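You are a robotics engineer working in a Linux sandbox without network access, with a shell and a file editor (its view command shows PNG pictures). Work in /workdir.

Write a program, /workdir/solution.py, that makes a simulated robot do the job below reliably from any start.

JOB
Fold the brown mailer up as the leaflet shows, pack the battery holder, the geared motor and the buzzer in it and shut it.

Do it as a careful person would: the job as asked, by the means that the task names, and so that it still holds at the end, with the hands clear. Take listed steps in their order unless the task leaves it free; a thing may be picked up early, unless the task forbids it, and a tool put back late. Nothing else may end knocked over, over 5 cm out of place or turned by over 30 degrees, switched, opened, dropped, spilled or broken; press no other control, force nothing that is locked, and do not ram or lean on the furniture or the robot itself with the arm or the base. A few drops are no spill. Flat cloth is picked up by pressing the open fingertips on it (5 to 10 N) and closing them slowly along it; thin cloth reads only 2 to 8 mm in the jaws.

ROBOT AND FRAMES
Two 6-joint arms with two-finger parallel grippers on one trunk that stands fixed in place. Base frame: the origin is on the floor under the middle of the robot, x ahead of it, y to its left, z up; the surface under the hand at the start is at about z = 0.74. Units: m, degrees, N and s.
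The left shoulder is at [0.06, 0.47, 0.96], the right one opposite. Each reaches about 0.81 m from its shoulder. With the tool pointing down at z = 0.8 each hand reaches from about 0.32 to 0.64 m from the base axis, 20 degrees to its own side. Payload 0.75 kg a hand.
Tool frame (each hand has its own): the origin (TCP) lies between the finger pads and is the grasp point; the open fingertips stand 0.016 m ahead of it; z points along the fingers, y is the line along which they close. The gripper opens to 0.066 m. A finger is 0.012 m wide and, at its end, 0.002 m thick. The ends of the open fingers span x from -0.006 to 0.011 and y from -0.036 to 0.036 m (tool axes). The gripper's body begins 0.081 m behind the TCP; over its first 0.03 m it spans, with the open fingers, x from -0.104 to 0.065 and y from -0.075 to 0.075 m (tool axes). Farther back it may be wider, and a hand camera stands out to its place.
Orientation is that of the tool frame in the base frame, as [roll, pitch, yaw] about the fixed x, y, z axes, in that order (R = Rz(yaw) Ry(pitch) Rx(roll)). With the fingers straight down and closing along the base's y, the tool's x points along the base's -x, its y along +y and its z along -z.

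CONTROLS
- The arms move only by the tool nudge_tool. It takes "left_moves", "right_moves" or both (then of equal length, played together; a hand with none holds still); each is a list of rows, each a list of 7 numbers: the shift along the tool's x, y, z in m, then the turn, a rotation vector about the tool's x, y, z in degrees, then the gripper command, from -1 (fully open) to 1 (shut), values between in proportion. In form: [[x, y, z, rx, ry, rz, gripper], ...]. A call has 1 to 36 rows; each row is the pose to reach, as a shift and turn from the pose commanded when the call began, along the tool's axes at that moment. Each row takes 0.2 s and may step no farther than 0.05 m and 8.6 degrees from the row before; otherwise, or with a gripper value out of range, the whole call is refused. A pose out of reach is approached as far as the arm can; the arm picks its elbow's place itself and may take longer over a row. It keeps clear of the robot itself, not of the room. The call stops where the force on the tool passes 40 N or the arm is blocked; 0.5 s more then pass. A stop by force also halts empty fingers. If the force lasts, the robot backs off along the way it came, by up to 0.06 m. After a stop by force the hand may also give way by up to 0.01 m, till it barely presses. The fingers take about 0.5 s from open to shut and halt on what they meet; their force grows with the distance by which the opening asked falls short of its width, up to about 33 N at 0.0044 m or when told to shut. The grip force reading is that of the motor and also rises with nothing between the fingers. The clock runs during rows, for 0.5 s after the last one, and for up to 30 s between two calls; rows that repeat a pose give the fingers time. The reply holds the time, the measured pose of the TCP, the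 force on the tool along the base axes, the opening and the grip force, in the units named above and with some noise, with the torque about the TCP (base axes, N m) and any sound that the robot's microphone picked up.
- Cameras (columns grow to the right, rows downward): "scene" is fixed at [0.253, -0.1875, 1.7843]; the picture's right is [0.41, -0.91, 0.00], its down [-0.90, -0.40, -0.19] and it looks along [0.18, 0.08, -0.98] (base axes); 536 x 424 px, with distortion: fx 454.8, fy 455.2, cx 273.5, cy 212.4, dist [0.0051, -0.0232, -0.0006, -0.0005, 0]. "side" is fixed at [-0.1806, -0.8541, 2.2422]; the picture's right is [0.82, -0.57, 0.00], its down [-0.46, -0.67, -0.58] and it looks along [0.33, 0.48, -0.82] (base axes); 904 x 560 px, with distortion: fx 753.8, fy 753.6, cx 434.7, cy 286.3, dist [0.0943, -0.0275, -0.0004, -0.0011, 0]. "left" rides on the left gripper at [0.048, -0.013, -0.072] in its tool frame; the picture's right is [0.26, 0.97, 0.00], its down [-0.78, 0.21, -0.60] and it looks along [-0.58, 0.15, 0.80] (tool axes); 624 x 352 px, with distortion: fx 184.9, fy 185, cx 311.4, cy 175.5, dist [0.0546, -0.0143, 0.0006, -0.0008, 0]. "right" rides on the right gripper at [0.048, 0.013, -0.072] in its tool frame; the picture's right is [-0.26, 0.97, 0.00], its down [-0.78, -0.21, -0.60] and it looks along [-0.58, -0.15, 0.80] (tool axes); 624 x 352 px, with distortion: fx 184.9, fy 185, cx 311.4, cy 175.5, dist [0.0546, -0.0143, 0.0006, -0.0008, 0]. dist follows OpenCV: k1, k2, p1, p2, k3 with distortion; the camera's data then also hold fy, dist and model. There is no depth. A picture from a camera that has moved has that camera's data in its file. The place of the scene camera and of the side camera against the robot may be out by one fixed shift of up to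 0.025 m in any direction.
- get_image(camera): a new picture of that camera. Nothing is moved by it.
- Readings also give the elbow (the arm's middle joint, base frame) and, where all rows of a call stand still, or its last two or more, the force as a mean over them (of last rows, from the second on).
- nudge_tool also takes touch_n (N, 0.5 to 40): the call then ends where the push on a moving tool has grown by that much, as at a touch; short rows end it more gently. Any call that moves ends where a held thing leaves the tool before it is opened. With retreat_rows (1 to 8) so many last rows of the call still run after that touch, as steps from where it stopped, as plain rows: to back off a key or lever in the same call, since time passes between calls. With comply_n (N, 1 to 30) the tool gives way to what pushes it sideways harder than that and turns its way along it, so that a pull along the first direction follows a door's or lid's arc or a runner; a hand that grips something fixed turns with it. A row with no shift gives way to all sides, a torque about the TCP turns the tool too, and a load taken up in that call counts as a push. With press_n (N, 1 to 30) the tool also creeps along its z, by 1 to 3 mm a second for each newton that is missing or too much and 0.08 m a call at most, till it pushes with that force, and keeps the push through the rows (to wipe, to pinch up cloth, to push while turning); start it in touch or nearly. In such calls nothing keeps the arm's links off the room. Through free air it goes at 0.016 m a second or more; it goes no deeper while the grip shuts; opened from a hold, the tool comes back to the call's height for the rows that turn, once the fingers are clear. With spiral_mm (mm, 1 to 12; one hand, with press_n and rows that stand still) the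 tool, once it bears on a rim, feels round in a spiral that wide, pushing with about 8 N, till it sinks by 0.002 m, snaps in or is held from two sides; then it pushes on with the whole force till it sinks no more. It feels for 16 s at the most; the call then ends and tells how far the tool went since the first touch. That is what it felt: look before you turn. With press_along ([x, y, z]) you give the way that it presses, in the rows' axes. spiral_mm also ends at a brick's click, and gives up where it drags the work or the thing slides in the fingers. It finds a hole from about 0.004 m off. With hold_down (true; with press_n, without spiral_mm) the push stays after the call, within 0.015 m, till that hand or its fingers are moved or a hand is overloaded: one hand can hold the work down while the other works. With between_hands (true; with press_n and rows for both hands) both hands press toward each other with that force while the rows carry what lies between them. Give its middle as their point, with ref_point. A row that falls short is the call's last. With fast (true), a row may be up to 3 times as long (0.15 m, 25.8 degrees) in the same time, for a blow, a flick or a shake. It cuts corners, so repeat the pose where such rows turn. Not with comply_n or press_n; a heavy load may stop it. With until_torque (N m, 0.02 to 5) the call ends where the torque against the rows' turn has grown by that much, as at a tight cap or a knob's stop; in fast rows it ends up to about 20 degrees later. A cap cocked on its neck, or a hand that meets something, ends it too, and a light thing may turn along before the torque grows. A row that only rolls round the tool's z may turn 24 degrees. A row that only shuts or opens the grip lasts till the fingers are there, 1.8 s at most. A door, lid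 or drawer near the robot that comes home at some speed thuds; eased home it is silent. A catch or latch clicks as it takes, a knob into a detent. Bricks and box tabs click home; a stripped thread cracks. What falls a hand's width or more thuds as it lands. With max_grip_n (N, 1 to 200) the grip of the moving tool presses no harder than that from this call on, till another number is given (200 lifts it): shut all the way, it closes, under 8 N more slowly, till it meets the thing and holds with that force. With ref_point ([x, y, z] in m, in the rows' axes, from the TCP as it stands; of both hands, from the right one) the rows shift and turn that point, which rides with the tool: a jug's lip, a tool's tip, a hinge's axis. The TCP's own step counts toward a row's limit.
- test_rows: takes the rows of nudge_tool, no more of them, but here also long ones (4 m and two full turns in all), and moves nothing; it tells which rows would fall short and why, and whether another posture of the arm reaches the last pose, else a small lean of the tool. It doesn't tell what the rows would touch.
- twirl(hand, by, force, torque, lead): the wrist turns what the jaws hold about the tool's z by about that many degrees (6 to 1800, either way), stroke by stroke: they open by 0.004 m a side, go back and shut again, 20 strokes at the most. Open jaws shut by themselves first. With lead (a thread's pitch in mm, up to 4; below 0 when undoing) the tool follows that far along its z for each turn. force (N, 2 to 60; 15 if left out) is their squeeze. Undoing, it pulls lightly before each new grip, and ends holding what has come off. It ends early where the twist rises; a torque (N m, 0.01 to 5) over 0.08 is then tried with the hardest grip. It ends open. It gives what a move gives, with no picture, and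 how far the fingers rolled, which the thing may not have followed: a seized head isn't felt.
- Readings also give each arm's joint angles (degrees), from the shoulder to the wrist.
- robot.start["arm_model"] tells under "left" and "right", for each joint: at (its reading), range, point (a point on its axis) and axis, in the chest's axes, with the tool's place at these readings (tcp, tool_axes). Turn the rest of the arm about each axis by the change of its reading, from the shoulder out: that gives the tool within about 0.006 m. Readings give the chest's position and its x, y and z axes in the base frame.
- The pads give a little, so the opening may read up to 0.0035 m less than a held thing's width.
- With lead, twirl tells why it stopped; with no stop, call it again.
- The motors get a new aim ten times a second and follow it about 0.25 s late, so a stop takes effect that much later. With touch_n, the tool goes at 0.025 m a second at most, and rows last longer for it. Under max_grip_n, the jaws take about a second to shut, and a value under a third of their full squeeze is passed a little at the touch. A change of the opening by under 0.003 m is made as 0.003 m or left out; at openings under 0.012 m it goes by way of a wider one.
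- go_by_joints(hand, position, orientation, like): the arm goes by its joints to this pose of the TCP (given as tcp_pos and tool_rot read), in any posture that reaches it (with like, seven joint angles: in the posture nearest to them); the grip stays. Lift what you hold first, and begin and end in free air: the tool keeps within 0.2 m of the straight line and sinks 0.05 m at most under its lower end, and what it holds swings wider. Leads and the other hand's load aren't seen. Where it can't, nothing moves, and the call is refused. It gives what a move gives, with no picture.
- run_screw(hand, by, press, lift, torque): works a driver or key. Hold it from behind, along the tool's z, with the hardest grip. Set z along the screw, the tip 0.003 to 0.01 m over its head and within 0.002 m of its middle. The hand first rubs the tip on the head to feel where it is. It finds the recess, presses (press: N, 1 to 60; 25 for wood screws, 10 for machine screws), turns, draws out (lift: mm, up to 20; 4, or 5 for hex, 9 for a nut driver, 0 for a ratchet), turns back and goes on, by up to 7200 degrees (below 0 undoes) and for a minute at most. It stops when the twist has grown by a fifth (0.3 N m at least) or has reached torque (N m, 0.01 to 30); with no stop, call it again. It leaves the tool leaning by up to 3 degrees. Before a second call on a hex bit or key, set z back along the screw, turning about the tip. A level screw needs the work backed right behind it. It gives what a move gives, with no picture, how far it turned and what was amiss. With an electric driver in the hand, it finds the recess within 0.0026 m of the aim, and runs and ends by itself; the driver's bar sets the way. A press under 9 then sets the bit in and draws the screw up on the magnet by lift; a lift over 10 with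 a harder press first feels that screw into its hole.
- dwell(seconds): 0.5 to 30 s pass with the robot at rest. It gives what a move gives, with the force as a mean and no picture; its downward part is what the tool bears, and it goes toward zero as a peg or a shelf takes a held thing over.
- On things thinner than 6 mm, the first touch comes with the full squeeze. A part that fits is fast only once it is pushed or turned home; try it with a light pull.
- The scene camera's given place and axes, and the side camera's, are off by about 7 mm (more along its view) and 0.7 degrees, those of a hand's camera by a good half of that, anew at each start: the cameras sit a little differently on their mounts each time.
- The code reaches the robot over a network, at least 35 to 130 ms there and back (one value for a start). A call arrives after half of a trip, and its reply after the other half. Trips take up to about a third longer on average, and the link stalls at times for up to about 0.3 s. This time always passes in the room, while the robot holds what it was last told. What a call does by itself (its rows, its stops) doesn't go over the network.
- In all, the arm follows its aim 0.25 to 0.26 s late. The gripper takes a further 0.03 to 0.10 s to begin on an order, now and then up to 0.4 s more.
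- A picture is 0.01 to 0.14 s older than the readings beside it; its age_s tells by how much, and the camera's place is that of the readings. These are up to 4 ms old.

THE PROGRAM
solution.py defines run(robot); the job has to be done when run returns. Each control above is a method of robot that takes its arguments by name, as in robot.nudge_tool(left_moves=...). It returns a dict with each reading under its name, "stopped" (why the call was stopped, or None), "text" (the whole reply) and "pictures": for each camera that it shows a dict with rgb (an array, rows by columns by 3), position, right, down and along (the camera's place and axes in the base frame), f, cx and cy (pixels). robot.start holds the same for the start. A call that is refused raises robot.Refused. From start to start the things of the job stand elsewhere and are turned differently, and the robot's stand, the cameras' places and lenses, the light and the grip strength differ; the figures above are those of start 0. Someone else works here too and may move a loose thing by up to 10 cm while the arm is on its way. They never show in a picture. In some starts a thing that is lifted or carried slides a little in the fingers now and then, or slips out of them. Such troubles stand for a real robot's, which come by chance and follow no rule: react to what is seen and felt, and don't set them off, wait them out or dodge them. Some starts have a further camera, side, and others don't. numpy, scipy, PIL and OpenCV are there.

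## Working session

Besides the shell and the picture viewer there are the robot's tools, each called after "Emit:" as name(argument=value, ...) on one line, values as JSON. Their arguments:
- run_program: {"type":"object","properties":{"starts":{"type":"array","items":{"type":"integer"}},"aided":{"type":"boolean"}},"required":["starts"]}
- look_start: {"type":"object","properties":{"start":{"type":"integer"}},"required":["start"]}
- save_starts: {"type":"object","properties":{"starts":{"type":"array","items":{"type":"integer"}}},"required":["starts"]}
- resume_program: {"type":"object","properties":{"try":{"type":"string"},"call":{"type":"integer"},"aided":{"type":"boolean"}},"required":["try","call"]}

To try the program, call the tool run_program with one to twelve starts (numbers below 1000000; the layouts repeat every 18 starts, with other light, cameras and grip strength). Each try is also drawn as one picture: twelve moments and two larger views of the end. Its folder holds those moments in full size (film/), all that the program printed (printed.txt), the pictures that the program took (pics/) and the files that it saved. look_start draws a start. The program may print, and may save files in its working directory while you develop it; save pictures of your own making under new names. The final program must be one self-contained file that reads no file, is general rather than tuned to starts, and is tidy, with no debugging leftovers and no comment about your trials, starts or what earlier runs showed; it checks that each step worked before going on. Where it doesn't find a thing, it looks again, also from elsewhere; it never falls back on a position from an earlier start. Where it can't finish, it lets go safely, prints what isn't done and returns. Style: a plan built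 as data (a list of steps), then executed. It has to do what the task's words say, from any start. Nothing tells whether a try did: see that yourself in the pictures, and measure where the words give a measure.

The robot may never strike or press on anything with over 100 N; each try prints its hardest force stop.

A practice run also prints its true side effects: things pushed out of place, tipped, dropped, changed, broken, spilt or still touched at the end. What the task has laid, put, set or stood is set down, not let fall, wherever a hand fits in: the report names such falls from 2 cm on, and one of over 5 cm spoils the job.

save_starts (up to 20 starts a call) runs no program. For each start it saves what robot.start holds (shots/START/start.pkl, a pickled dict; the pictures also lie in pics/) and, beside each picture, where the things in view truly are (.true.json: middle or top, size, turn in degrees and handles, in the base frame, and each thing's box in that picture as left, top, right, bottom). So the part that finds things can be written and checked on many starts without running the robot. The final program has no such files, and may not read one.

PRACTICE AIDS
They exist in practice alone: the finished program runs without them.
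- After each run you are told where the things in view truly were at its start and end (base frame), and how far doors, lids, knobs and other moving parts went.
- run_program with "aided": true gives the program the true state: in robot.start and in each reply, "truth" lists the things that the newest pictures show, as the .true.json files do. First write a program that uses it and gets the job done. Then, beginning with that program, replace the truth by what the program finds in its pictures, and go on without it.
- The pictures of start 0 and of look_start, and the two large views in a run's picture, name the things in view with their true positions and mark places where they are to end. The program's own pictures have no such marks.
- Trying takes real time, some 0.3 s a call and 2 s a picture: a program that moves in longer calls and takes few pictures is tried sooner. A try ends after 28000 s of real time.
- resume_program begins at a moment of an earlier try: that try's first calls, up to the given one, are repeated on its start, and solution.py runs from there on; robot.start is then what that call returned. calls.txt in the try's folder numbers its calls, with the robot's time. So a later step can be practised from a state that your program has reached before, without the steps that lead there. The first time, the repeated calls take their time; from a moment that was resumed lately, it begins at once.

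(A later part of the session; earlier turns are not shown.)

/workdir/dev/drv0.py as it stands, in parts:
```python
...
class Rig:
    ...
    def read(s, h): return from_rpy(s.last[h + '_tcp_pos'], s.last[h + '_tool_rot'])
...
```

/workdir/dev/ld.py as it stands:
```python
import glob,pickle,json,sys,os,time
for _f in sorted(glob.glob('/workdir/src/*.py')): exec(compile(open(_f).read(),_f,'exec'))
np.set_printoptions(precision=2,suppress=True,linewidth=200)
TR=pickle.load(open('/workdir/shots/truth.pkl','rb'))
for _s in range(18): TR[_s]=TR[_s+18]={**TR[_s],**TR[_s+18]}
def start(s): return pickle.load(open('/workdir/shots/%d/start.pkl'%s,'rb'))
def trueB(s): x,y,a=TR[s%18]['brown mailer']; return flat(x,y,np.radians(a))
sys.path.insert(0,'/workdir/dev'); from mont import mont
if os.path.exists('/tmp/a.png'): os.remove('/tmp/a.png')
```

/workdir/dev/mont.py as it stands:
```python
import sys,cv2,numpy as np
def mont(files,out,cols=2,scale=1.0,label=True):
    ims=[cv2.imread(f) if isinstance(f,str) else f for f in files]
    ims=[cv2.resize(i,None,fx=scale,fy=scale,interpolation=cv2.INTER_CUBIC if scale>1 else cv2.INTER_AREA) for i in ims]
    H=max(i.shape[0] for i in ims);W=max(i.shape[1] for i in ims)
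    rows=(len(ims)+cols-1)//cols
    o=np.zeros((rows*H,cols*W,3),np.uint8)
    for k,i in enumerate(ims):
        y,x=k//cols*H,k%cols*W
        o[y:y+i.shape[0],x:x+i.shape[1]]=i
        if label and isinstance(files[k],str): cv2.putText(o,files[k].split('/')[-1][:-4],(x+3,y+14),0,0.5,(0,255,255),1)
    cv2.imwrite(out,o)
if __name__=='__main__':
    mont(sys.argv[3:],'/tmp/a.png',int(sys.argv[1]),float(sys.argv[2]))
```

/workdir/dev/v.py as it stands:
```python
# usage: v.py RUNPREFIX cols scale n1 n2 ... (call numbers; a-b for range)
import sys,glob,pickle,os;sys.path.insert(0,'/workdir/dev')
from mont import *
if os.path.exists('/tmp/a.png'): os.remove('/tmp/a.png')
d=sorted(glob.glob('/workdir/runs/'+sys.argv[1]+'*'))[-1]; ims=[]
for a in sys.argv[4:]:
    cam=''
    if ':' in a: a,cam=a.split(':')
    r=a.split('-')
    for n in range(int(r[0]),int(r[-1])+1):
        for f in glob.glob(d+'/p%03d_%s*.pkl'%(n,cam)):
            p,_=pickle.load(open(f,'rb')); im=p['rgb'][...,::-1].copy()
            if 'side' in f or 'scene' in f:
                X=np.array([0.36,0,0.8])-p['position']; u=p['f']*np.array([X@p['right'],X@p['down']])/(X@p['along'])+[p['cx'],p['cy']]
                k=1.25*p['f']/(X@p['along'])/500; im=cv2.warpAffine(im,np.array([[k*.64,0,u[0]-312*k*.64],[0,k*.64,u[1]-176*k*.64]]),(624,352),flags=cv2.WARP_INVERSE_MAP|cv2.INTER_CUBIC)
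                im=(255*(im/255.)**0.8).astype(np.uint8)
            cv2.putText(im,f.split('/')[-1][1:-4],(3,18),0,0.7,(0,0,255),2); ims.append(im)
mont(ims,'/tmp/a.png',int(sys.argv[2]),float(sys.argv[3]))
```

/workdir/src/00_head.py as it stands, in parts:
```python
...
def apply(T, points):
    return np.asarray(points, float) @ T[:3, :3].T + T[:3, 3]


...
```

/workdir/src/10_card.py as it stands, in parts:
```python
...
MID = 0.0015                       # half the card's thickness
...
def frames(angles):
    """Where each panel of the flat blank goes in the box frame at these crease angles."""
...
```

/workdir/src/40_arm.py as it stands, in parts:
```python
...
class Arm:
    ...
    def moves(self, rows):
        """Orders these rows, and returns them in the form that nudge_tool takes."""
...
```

Emit:
resume_program(try="062_start4", call=83, aided=true)

```text
start 4: the program ran to its end; ended at 393 s after 162 calls; force stops 0; side effects: none; picture: runs/064_start4/film.png
truly, at the start (base frame, m): brown mailer middle [0.419, 0.113, 0.741], turned -49.0 degrees; battery holder middle [0.301, 0.464, 0.749], turned -82.0 degrees; brown mailer inside top [0.422, 0.115, 0.743], turned -49.0 degrees; geared motor middle [0.551, -0.252, 0.749], turned 146.0 degrees; buzzer middle [0.48, -0.16, 0.748], turned -127.0 degrees; brown mailer right front ear middle [0.43, -0.039, 0.741], turned to -0.0 degrees (shut 90.0, open 0.0); brown mailer front wall middle [0.349, 0.052, 0.741], turned to 0.0 degrees (shut 90.0, open 0.0); brown mailer left front ear middle [0.27, 0.144, 0.741], turned to -0.0 degrees (shut 90.0, open 0.0); brown mailer left outer wall middle [0.332, 0.213, 0.741], turned to -0.0 degrees (shut 90.0, open 0.0);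 brown mailer right outer wall middle [0.506, 0.013, 0.741], turned to -0.0 degrees (shut 90.0, open 0.0); brown mailer left wall top middle [0.308, 0.241, 0.741], turned to 0.0 degrees (shut 90.0, open 0.0); brown mailer right wall top middle [0.531, -0.016, 0.741], turned to 0.0 degrees (shut 90.0, open 0.0); brown mailer left inner wall middle [0.284, 0.269, 0.741], turned to 0.0 degrees (shut 90.0, open 0.0); brown mailer right inner wall middle [0.555, -0.043, 0.741], turned to 0.0 degrees (shut 90.0, open 0.0); brown mailer left back ear middle [0.409, 0.264, 0.741], turned to 0.0 degrees (shut 90.0, open 0.0); brown mailer back wall middle [0.49, 0.174, 0.741], turned to -0.0 degrees (shut 90.0, open 0.0)
truly, at the end (base frame, m): brown mailer middle [0.402, -0.052, 0.742], turned -2.0 degrees; battery holder middle [0.301, 0.464, 0.749], turned -82.0 degrees; brown mailer inside top [0.402, -0.048, 0.743], turned -2.0 degrees; geared motor middle [0.551, -0.252, 0.749], turned 146.0 degrees; buzzer middle [0.648, -0.205, 0.748], turned -132.0 degrees; brown mailer tuck flap middle [0.411, 0.22, 0.745], turned to 7.0 degrees (shut 90.0, open 0.0); brown mailer lid middle [0.408, 0.133, 0.742], turned to 0.0 degrees (shut 90.0, open 0.0); brown mailer left lid wing middle [0.296, 0.136, 0.742], turned to 0.1 degrees (shut 90.0, open 0.0); brown mailer right lid wing middle [0.52, 0.129, 0.742], turned to 0.1 degrees (shut 90.0, open 0.0); brown mailer front wall middle [0.399, -0.144, 0.742], turned to 0.0 degrees (shut 90.0, open 0.0); brown mailer back wall middle [0.405, 0.041, 0.742], turned to -0.0 degrees (shut 90.0, open 0.0); brown mailer right front ear middle [0.521, -0.147, 0.742], turned to 0.0 degrees (shut 90.0, open 0.0); brown mailer left front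 ear middle [0.278, -0.139, 0.742], turned to 0.0 degrees (shut 90.0, open 0.0); brown mailer left back ear middle [0.284, 0.044, 0.742], turned to 0.1 degrees (shut 90.0, open 0.0); brown mailer right back ear middle [0.526, 0.036, 0.742], turned to 0.0 degrees (shut 90.0, open 0.0); brown mailer right outer wall middle [0.535, -0.056, 0.742], turned to 0.0 degrees (shut 90.0, open 0.0)
truly, parts that move: brown mailer right front ear turns from 90 (shut) to 0 (open) degrees: -0 at the start, -0 to -0 on the way, 0 at the end; brown mailer front wall turns from 90 (shut) to 0 (open) degrees: 0 at the start, 0 to 0 on the way, 0 at the end; brown mailer left front ear turns from 90 (shut) to 0 (open) degrees: -0 at the start, -0 to -0 on the way, 0 at the end; brown mailer left outer wall turns from 90 (shut) to 0 (open) degrees: -0 at the start, -0 to -0 on the way, 0 at the end; brown mailer right outer wall turns from 90 (shut) to 0 (open) degrees: -0 at the start, -0 to -0 on the way, 0 at the end; brown mailer left wall top turns from 90 (shut) to 0 (open) degrees: 0 at the start, 0 to 0 on the way, -0 at the end; brown mailer right wall top turns from 90 (shut) to 0 (open) degrees: 0 at the start, 0 to 0 on the way, 0 at the end; brown mailer left inner wall turns from 90 (shut) to 0 (open) degrees: 0 at the start, 0 to 0 on the way, 0 at the end
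```

```bash
cd /workdir; cat runs/064*/log.txt
```

```text
 [85]  (0.412 -0.022 -1.0) err(-0.6 1.0 -0.1) 366/376 
13 26 0 down:0.0/-0.5/66.0 grip:0.0/-0.5/62.9 3:3.1/-0.6/62.9 6:6.2/-0.6/62.6 8:8.1/-0.6/62.6 10:10.5/-0.7/62.6 12:12.2/-0.6/62.6 14:14.5/-0.5/62.2 16:16.4/-0.5/62.2
 [112]  (0.412 -0.023 -0.8) err(-0.8 0.3 -0.0) 367/376 
13 26 7 down:0.8/-0.4/66.0 grip:1.1/0.6/62.2 3:3.7/0.7/61.9 6:6.8/0.7/61.9 8:9.0/0.6/61.9 10:10.9/0.8/61.5 12:12.9/0.6/61.5 14:14.8/0.5/61.5 16:16.8/0.5/61.5
 [139]  (0.411 -0.026 -0.8) err(-0.7 1.0 0.0) 366/377 
10 26 7 down:1.7/-0.6/66.0 grip:1.9/0.1/62.9 3:5.0/-0.2/62.6 6:8.0/-0.0/62.6 8:10.1/-0.0/62.6 10:12.1/-0.3/62.6 12:14.0/-0.1/62.2 14:15.9/-0.1/62.2 16:18.1/-0.5/62.2
 [166]  (0.409 -0.031 -0.6) err(-0.3 0.4 0.2) 369/378 tuck=0(3)
17 26 0 down:3.1/-0.6/66.0 grip:3.2/-1.3/63.2 3:5.9/-1.4/63.2 6:9.4/-1.1/62.9 8:11.3/-0.9/62.6 10:13.5/-1.2/62.6 12:15.4/-1.1/62.6 14:17.4/-1.2/62.6 16:19.4/-1.3/62.6
 [193]  (0.410 -0.039 -0.6) err(-0.8 0.4 0.2) 370/379,369/379 
17 26 7 down:3.4/-1.3/66.0 grip:3.5/-0.8/63.2 3:6.5/-1.0/63.2 6:9.4/-0.9/62.9 8:11.6/-0.9/62.9 10:13.9/-1.1/62.9 12:15.8/-0.7/62.6 14:17.8/-1.0/62.6 16:19.8/-1.0/62.6
 [220]  (0.407 -0.046 -1.1) err(-1.0 1.1 -0.3) 365/374,364/374 tuck=0(6)
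22 28 6 down:5.7/0.3/66.0 grip:5.7/0.1/61.5 3:8.7/-0.0/61.5 6:11.9/-0.0/61.2 8:13.9/1.6/59.5 10:15.5/1.9/59.2 12:17.5/1.8/59.2 14:19.3/1.9/58.8 16:21.5/2.0/58.8
```

```bash
cd /workdir; cat > dev/mv.sh <<'E'
#!/bin/bash
# mv.sh RUN from to [pattern]
awk -v a=$2 -v b=$3 '{n=substr($1,2)+0} n>=a && n<=b' /workdir/runs/$1*/moves.txt | grep -E "${4:-nudge|dwell|go_by}" | sed -E 's/<[a-z_]+:[0-9]+//g; s/ nudge//; s/ [0-9]+s / /; s/\[ +/[/g; s/ +/ /g'
E
chmod +x dev/mv.sh; dev/mv.sh 062_start10 254 264; grep -A3 "STEP 10" runs/062_start10/log.txt | cut -c1-200; dev/mv.sh 062_start1/ 308 322;  grep -A2 "STEP 10" runs/062_start1/log.txt | cut -c1-200; dev/mv.sh 062_start15 327 341;  sed -n '/STEP 10/,/AGAIN 10.* 403/p' runs/062_start15/log.txt | cut -c1-200
```

```text
[254] roll_side:1509 | r [171.7 3.3 63.8] off[0.7 -0.7 -0.4] F[1 -1 -5] w59.9
[255] roll_side:1511 | r [87.4 5.9 72.2] off[1.3 1.9 0.5] F[6 -5 3] w59.9
[256] roll_side:1512 | r [87.6 16.5 30.5] off[-1. 5.4 9.3] F[4 -4 19] w19.9
[257] roll_side:1513 | r [92. 17.2 25.8] off[0.8 5.8 7.1] F[0 0 13] w8.9
[258] roll_side:1516 | r [91.6 17.1 25.4] off[-2.3 5.2 9.7] F[-6 3 2] w8.4
[259] roll_side:1516 | r [90.6 17.3 25.4] off[-3.4 5.4 10.7] F[-10 7 4] w10.8
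[260] roll_side:1516 | r [92.7 16.3 24.1] off[-1.2 4.4 7.5] F[10 -3 10] w8.7
[261] roll_side:1516 | r [91.4 16.5 23.8] off[-2.5 4.7 9.1] F[-8 3 6] w10.8
[262] roll_side:1516 | r [93.1 16.4 22.6] off[-0.8 4.5 6. ] F[9 -4 8] w8.7
[263] roll_side:1525 | r [95.7 11.9 13.4] off[0.9 -0.1 -1.8] F[-9 4 -5] w30.2
[264] leave_front:1299 | l [-31.5 -58.8 90.4] off[0.5 0.6 -1.1] F[1 0 -6] w29.8
STEP 10 fold the right side and lock it call 232 t=616
 [235] fold_side:1534 (0.373 -0.000 -90.2) err(-1.5 -0.4 0.2) 320/393 front=81(79) back=72(72) LFE=99(97) LBE=91(92)
 [245] fold_side:1544 (0.370 0.003 -90.2) err(-1.5 -0.5 0.2) 269/311 front=90(89) RO=8(6) RT=0(3) RFE=90(95)
   [262] roll_side:1516<fold_side:1549: heard: click, click
STEP 10 fold the right side and lock it call 289 t=772
 [292] fold_side:1534 (0.374 0.001 -90.3) err(-0.5 0.2 -0.3) 348/404 front=83(79) back=71(71) LFE=93(96) RFE=98(96)
 [301] fold_side:1544 (0.371 0.001 -90.1) err(-0.5 0.1 -0.1) 268/334 front=92(90) LBE=89(92) RO=8(6) RT=0(3)
[327] seat_back:1488 | r [128.9 54.2 127.7] off[3.9 7.2 2.7] F[-3 10 -4] w0.0
[328] seat_back:1489 | r [229.1 20.2 125.2] off[-0.9 0.2 0.2] F[-1 7 -6] w0.0
[329] roll_side:1509 | r [171.6 4.6 63.5] off[0.5 0.6 -0.6] F[0 -1 -6] w59.7
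[330] roll_side:1511 | r [87.7 6.3 71.5] off[1.6 2.3 -0.1] F[3 -2 2] w59.7
[331] roll_side:1512 | r [87.5 16.4 30.7] off[-1.1 5.3 9.4] F[0 -1 2] w17.9
[332] roll_side:1512 | l [-36.7 -56.8 40.8] off[-1.6 -0.5 -0.7] F[-2 0 7] w2.1 | r [87.1 14.5 28.1] off[-1.5 3.4 6.9] F[0 2 4] w22.4
[333] roll_side:1513 | r [90.6 16.9 27.8] off[-0.6 5.5 9.1] F[5 -2 10] w8.9
[334] roll_side:1516 | r [90.2 16.7 27.8] off[-3.8 4.8 12.1] F[-5 2 3] w8.4
[335] roll_side:1516 | r [89.1 17. 27.5] off[-4.9 5.2 12.8] F[-8 6 2] w11.2
[336] roll_side:1516 | r [91.4 16.2 26.2] off[-2.6 4.3 9.6] F[10 -4 7] w8.9
[337] roll_side:1516 | r [89.6 16.8 26.3] off[-4.3 5. 11.6] F[-8 5 2] w11.0
[338] roll_side:1516 | r [91.6 15.8 25. ] off[-2.4 3.9 8.3] F[8 -3 5] w8.7
[339] roll_side:1516 | r [89.2 14.6 25.7] off[-4.7 2.8 11.4] F[-7 5 -2] w14.6
[340] roll_side:1516 | r [92. 15.1 24.5] off[-2. 3.3 7.8] F[9 -3 5] w8.9
[341] retrace:816 | l [-36.3 -57.7 40.5] off[-1.2 -1.3 -1. ] F[-4 -1 10] w2.1 | r [92.5 14.1 22.3] off[1.3 2.6 3.6] F[9 -4 1] w8.9
STEP 10 fold the right side and lock it call 308 t=798
 [311] fold_side:1534 (0.373 0.000 -90.0) err(-0.3 -0.6 -0.6) 397/439 front=83(80) back=71(72)
 [320] fold_side:1544 (0.368 0.000 -89.6) err(0.3 -1.2 -0.2) 357/395 front=92(89) LBE=86(90) RO=7(6) RT=-0(3) RFE=95(94)
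   [331] roll_side:1512<fold_side:1549: stopped in row 20 (right hand): the held thing left the tool; the commanded pose is now the measured one
   TROUBLE [340] the tabs did not click home ['fold_side:1549', 'roll_side:1518']
   [341] retrace:816<withdraw:1763: heard: click, click
 [358] watch:1257 (0.376 -0.005 -89.9) err(1.4 -0.3 -0.4) 385/531,387/476,397/460 back=91(72) tuck=12(15) LBE=89(90) RO=79(90) RT=58(78) RI=47(101) RFE=95(90)
AGAIN 10 fold the right side and lock it call 360 t=935
 [363] fold_side:1534 (0.374 -0.003 -90.1) err(-0.4 -1.7 -0.7) 239/263 back=90(91) RO=86(90)
 [371] fold_side:1544 (0.366 -0.003 -90.5) err(-0.6 -1.3 -1.1) 240/264,240/264 LBE=93(90)
   TROUBLE [386] the tabs did not click home ['fold_side:1549', 'roll_side:1518']
 [401] watch:1257 (0.374 -0.005 -89.8) err(1.0 0.0 -0.4) 372/538,375/469,408/499 RT=74(76) RI=62(103)
AGAIN 10 fold the right side and lock it call 403 t=1035awk: fatal: cannot open file `/workdir/runs/062_start1/*/moves.txt' for reading: No such file or directory
```

```bash
cd /workdir; sed -i 's|runs/$1\*/|runs/$1/|' dev/mv.sh; dev/mv.sh 062_start1 311 322;  dev/mv.sh 062_start1 356 365; dev/mv.sh 062_start10 289 296; python3 - <<'E'
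exec(open('/workdir/dev/ld.py').read())
for t,i in ((73,107),(76,103),(80,100),(81,99),(90,90),(90,72)):
    A={'right outer':90,'right top':t,'right inner':i}; F=frames(A)['right inner']
    print(t,i,apply(F,[[0.1732,0,MID],[0.240,0,MID],[0.2423,0,MID]])[:,[0,2]].ravel()*1e3)
E
```

```text
[311] roll_side:1511 | r [88.2 5.6 72.3] off[2.2 1.6 0.7] F[5 -7 3] w59.7
[312] roll_side:1512 | r [88.2 15.6 29.7] off[-0.4 4.5 8.4] F[3 -2 2] w22.2
[313] roll_side:1512 | l [-36.2 -61.8 38.8] off[-2. -1.9 -2.7] F[-2 -2 4] w2.0 | r [88.1 15.7 29.6] off[-0.5 4.6 8.3] F[3 -1 10] w22.2
[314] roll_side:1513 | r [89.2 16.9 29.6] off[-2. 5.4 10.9] F[1 -2 13] w17.9
[315] roll_side:1516 | r [92. 18.6 28.6] off[-1.9 6.7 12.8] F[-2 1 4] w9.0
[316] roll_side:1516 | r [91. 19.1 28.3] off[-2.9 7.2 13.5] F[-3 0 7] w11.7
[317] roll_side:1516 | r [92.5 18.6 27. ] off[-1.4 6.8 10.3] F[10 -5 7] w9.0
[318] roll_side:1516 | r [90.9 19.1 26.2] off[-3.1 7.2 11.4] F[-8 6 0] w11.7
[319] roll_side:1516 | r [93.1 17.8 24.9] off[-0.9 5.9 8.3] F[8 -2 4] w9.0
[320] roll_side:1516 | r [90.1 16.6 23.6] off[-3.8 4.7 9.3] F[-9 7 -1] w15.6
[321] roll_side:1516 | r [93.4 16. 22.5] off[-0.5 4.1 5.8] F[10 -3 2] w9.0
[322] retrace:816 | l [-37. -60.7 38.7] off[-2.9 -0.8 -2.8] F[-3 -1 9] w2.0 | r [93.2 15.4 21.7] off[2. 3.9 3. ] F[10 -4 0] w9.0
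[356] roll_side:1511 | r [85.8 4.5 72.2] off[-0.2 0.5 0.6] F[5 -5 4] w60.1
[357] roll_side:1512 | r [89.1 11. 21.8] off[0.5 -0. 0.6] F[-1 -1 3] w23.0
[358] roll_side:1513 | r [92.9 14.3 21. ] off[1.7 2.9 2.3] F[0 -1 9] w9.4
[359] roll_side:1516 | r [92.7 14.5 20.8] off[-1.2 2.7 5.1] F[-7 3 0] w8.6
[360] roll_side:1516 | r [91.5 14.8 20.4] off[-2.4 2.9 5.7] F[-9 5 0] w11.3
[361] roll_side:1516 | r [93.6 13.7 19.2] off[-0.3 1.8 2.5] F[9 -5 5] w9.0
[362] roll_side:1516 | r [92. 14.5 18.4] off[-1.9 2.6 3.7] F[-10 5 0] w11.3
[363] roll_side:1516 | r [94.2 13. 17.6] off[0.3 1.1 0.9] F[8 -4 3] w9.0
[364] roll_side:1516 | r [91. 11.5 16.1] off[-2.9 -0.4 1.9] F[-12 6 -4] w15.2
[365] roll_side:1516 | r [94.7 11. 16.3] off[0.8 -0.9 -0.4] F[9 -4 1] w9.0
[289] roll_side:1509 | l [-171.1 3. 63. ] off[-0. -1. -1.2] F[-1 0 -6] w60.2
[290] roll_side:1511 | l [-87.5 5. 71.4] off[-1.4 1. -0.2] F[-3 -5 2] w60.2
[291] roll_side:1512 | l [-84.3 13.3 31.2] off[4.3 2.3 10. ] F[-1 -2 14] w24.9
[292] roll_side:1513 | l [-85.8 13.6 31.4] off[5.4 2.1 12.7] F[-6 -6 18] w21.1
[293] roll_side:1516 | l [-90.2 16. 30.8] off[3.7 4.1 15.1] F[2 -2 12] w8.6
[294] roll_side:1516 | l [-89.4 16.6 30.4] off[4.5 4.7 15.7] F[1 -2 14] w10.8
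[295] roll_side:1516 | l [-90.3 16.6 29.3] off[3.6 4.8 12.7] F[-10 -6 17] w8.7
[296] roll_side:1525 | l [-93. 12.9 20.2] off[1.9 0.9 4.9] F[6 1 0] w29.6
73 107 [91.7  71.52 91.7   4.72 91.7   2.42]
76 103 [91.6  71.17 90.44  4.38 90.4   2.08]
80 100 [91.5 70.7 91.5  3.9 91.5  1.6]
81 99 [91.48 70.58 91.48  3.78 91.48  1.48]
90 90 [91.4 69.5 91.4  2.7 91.4  0.4]
90 72 [91.4  69.5  70.76  5.97 70.05  3.78]
```

```bash
cd /workdir; sed -n '/STEP 12/,/AGAIN 18.* 474/p' runs/062_start10/log.txt | cut -c1-190; dev/mv.sh 062_start10 426 455
```

```text
STEP 12 pack the battery holder call 303 t=766
 [305] battery holder 0.85 (0.521 0.293 -65.0) err(-3.4 1.4 177.4)
 [312] pack:1614 (0.369 0.000 -90.7) err(0.0 -0.4 -0.2) 243/303 
 [320] covered 1.00
STEP 13 pack the geared motor call 321 t=798
 [323] geared motor 0.92 (0.333 -0.386 90.0) err(3.0 -3.0 -1.6)
   [329] pack:1613: stopped in row 5 (right hand): the held thing left the tool; the commanded pose is now the measured one
 [331] pack:1614 (0.371 -0.001 -90.6) err(1.1 1.0 -0.2) 214/265 
   TROUBLE [332] the geared motor is not in the fingers ['pack:1615', 'still_held:1594']
   [333] retrace:816<withdraw:1763: stopped in row 25 (right hand): the force on the tool passed its limit at 55 N (the readings are from after the stop); the commanded pose is now the measu
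 [346] watch:1257 (0.369 -0.000 -90.8) err(0.3 -0.4 -0.4) 304/383 
AGAIN 13 pack the geared motor call 348 t=839
 [351] geared motor 0.81 (0.338 -0.391 100.0) err(-2.1 -3.0 7.4)
 [353] geared motor 0.91 (0.338 -0.385 95.0) err(3.9 -2.8 2.4)
 [358] pack:1614 (0.371 0.000 -90.7) err(-0.1 1.0 -0.3) 193/248 
 [366] covered 0.94
STEP 14 pack the buzzer call 367 t=873
 [369] buzzer 0.84 (0.392 -0.475 -110.0) err(-3.5 1.2 -0.6)
 [376] pack:1614 (0.371 0.000 -90.7) err(0.1 1.3 -0.3) 190/252 tuck=11(13)
 [385] covered 1.00
STEP 15 fold the right wing call 386 t=906
 [389] fold_wing:1646 (0.369 0.000 -90.8) err(-0.1 -0.5 -0.4) 202/240 
 [396] fold_wing:1650 (0.370 -0.000 -90.5) err(0.3 -1.2 -0.1) 210/240 
 [405] fold_wing:1655 (0.370 -0.002 -90.9) err(0.9 -1.5 -0.4) 266/367,276/378 RW=90(89)
STEP 16 fold the left wing call 407 t=973
 [410] fold_wing:1646 (0.370 -0.001 -90.8) err(-0.2 -1.7 -0.4) 165/209 
 [416] fold_wing:1650 (0.367 -0.001 -90.6) err(0.3 -0.3 -0.2) 145/203 
 [425] fold_wing:1655 (0.367 -0.001 -90.4) err(0.6 -0.6 0.1) 289/405 LW=94(91)
STEP 17 fold the tuck call 427 t=1040
 [429] fold_tuck:1676 (0.367 -0.002 -90.3) err(1.1 -0.7 0.1) 336/485 
 [438] fold_tuck:1685 (0.368 -0.000 -90.3) err(0.4 -0.3 0.1) 306/416,307/413 back=90(90) tuck=61(13)
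STEP 18 shut the lid call 440 t=1060
 [442] shut_lid:1701 (0.368 -0.000 -90.2) err(0.4 -0.3 0.2) 231/321 tuck=61(64)
 [455] shut_lid:1713 (0.412 0.014 -86.7) err(0.5 0.0 -0.3) 38/251,157/279,329/431 lid=36(1) tuck=70(64)
AGAIN 18 shut the lid call 457 t=1129
 [459] shut_lid:1701 (0.411 0.014 -86.8) err(0.8 -0.5 -0.3) 224/299 lid=35(37) tuck=69(70)
 [472] shut_lid:1713 (0.451 0.019 -84.8) err(1.1 0.1 0.7) 31/239,115/232,243/333 lid=41(37) tuck=30(70)
AGAIN 18 shut the lid call 474 t=1195
[428] fold_tuck:1675 | r [160.2 49.5 268.9] off[2.1 0. -1.2] F[3 -6 0] w0.0
[432] fold_tuck:1678 | r [29. 47.9 263.4] off[0.9 -1.4 -1.5] F[5 -7 0] w0.0
[433] fold_tuck:1680 | r [31.5 45.1 244.3] off[3.4 5.1 -4.6] F[-7 7 0] w0.0
[434] fold_tuck:1681 | r [30.5 -12.2 155.4] off[2.4 1.4 -1.7] F[5 -7 6] w0.0
[435] dwell fold_tuck:1683 | l [-240.8 3.1 110.6] off[-0. 1.3 0.6] F[1 1 -5] w65.9 | r [30.5 -12.2 155.4] off[2.4 1.4 -1.7] F[5 -7 7] w0.0
[436] fold_tuck:1684 | r [187.2 13.5 259.6] off[-0.9 1.2 -0.4] F[-4 8 -3] w0.0
[437] watch:1256 | l [-240.1 0.6 109.3] off[-0.1 0.6 -0.7] F[1 7 -4] w65.9 | r [240.7 -0.9 109. ] off[0.7 -0.9 -1. ] F[3 -5 2] w65.9
[441] shut_lid:1700 | r [138.3 86.2 202.8] off[-1.7 -2.4 0.9] F[3 -10 2] w65.9
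[444] shut_lid:1702 | r [39.3 73.1 196.2] off[-0.7 -2.6 2.1] F[6 -11 2] w65.9
[445] shut_lid:1703 | r [41. 41. 174.1] off[1. 1.4 0.1] F[-7 13 -3] w54.1
[446] shut_lid:1705 | r [40.6 31.9 162.8] off[0.6 -0.2 3.9] F[-6 8 4] w36.7
[447] shut_lid:1706 | r [39.1 -35.3 87. ] off[-0.9 -2.9 -1.4] F[-2 0 5] w36.3
[448] shut_lid:1707 | r [41.3 -57.6 119.6] off[1.3 1. 0.2] F[-7 4 -3] w52.6
[449] shut_lid:1708 | r [0.8 -24.8 151.4] off[0.8 0.3 1.6] F[9 -6 0] w0.0
[450] shut_lid:1709 | r [6. -46.1 56. ] off[6. -7.1 -13.3] F[0 -1 4] w0.0
[451] dwell shut_lid:1710 | l [-238.3 -0.7 109.3] off[0. 0.4 -0.7] F[1 8 -4] w65.9 | r [6.4 -46.2 55.4] off[6.4 -7.2 -13.8] F[0 -2 4] w0.0
[452] shut_lid:1711 | r [-0.4 -41.9 150.1] off[-0.4 -2.9 -0.9] F[0 0 -5] w0.0
[453] dwell shut_lid:1712 | l [-238.3 -0.7 109.3] off[0. 0.4 -0.7] F[1 7 -4] w65.9 | r [-0.3 -41.9 150.2] off[-0.3 -2.9 -0.8] F[-1 0 -5] w0.0
[454] watch:1256 | l [-239.9 -0.5 109.2] off[0.1 -0.5 -0.8] F[2 3 -4] w65.9 | r [239.9 -0.8 109. ] off[-0.1 -0.8 -1. ] F[-1 2 3] w65.7
```

```bash
cd /workdir; ls runs/062_start10/ | grep -E "p4[345]" | tr '\n' ' '; python3 dev/v.py 062_start10 3 0.7 438-440 455-457
```

```text
p430_left.pkl p431_right.pkl p438_scene.pkl p439_left.pkl p440_right.pkl p442_scene.pkl p443_left.pkl p455_scene.pkl p456_left.pkl p457_right.pkl p459_scene.pkl 
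```

View /tmp/a.png

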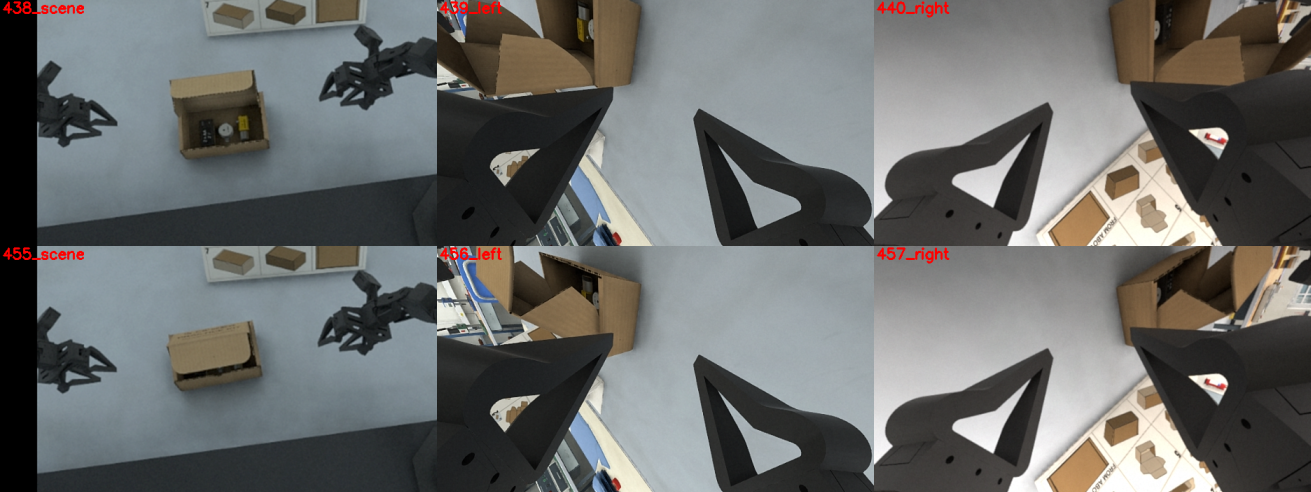

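```bash
cd /workdir; ls; wc -l src/*.py
```

```text
dev
pics
runs
shots
solution.py
src
start0
  110 src/00_head.py
   82 src/10_card.py
  165 src/20_view.py
  183 src/30_fit.py
  332 src/40_arm.py
  186 src/50_survey.py
  187 src/60_table.py
  310 src/70_fold.py
  160 src/80_pack.py
   83 src/90_run.py
 1798 total
```

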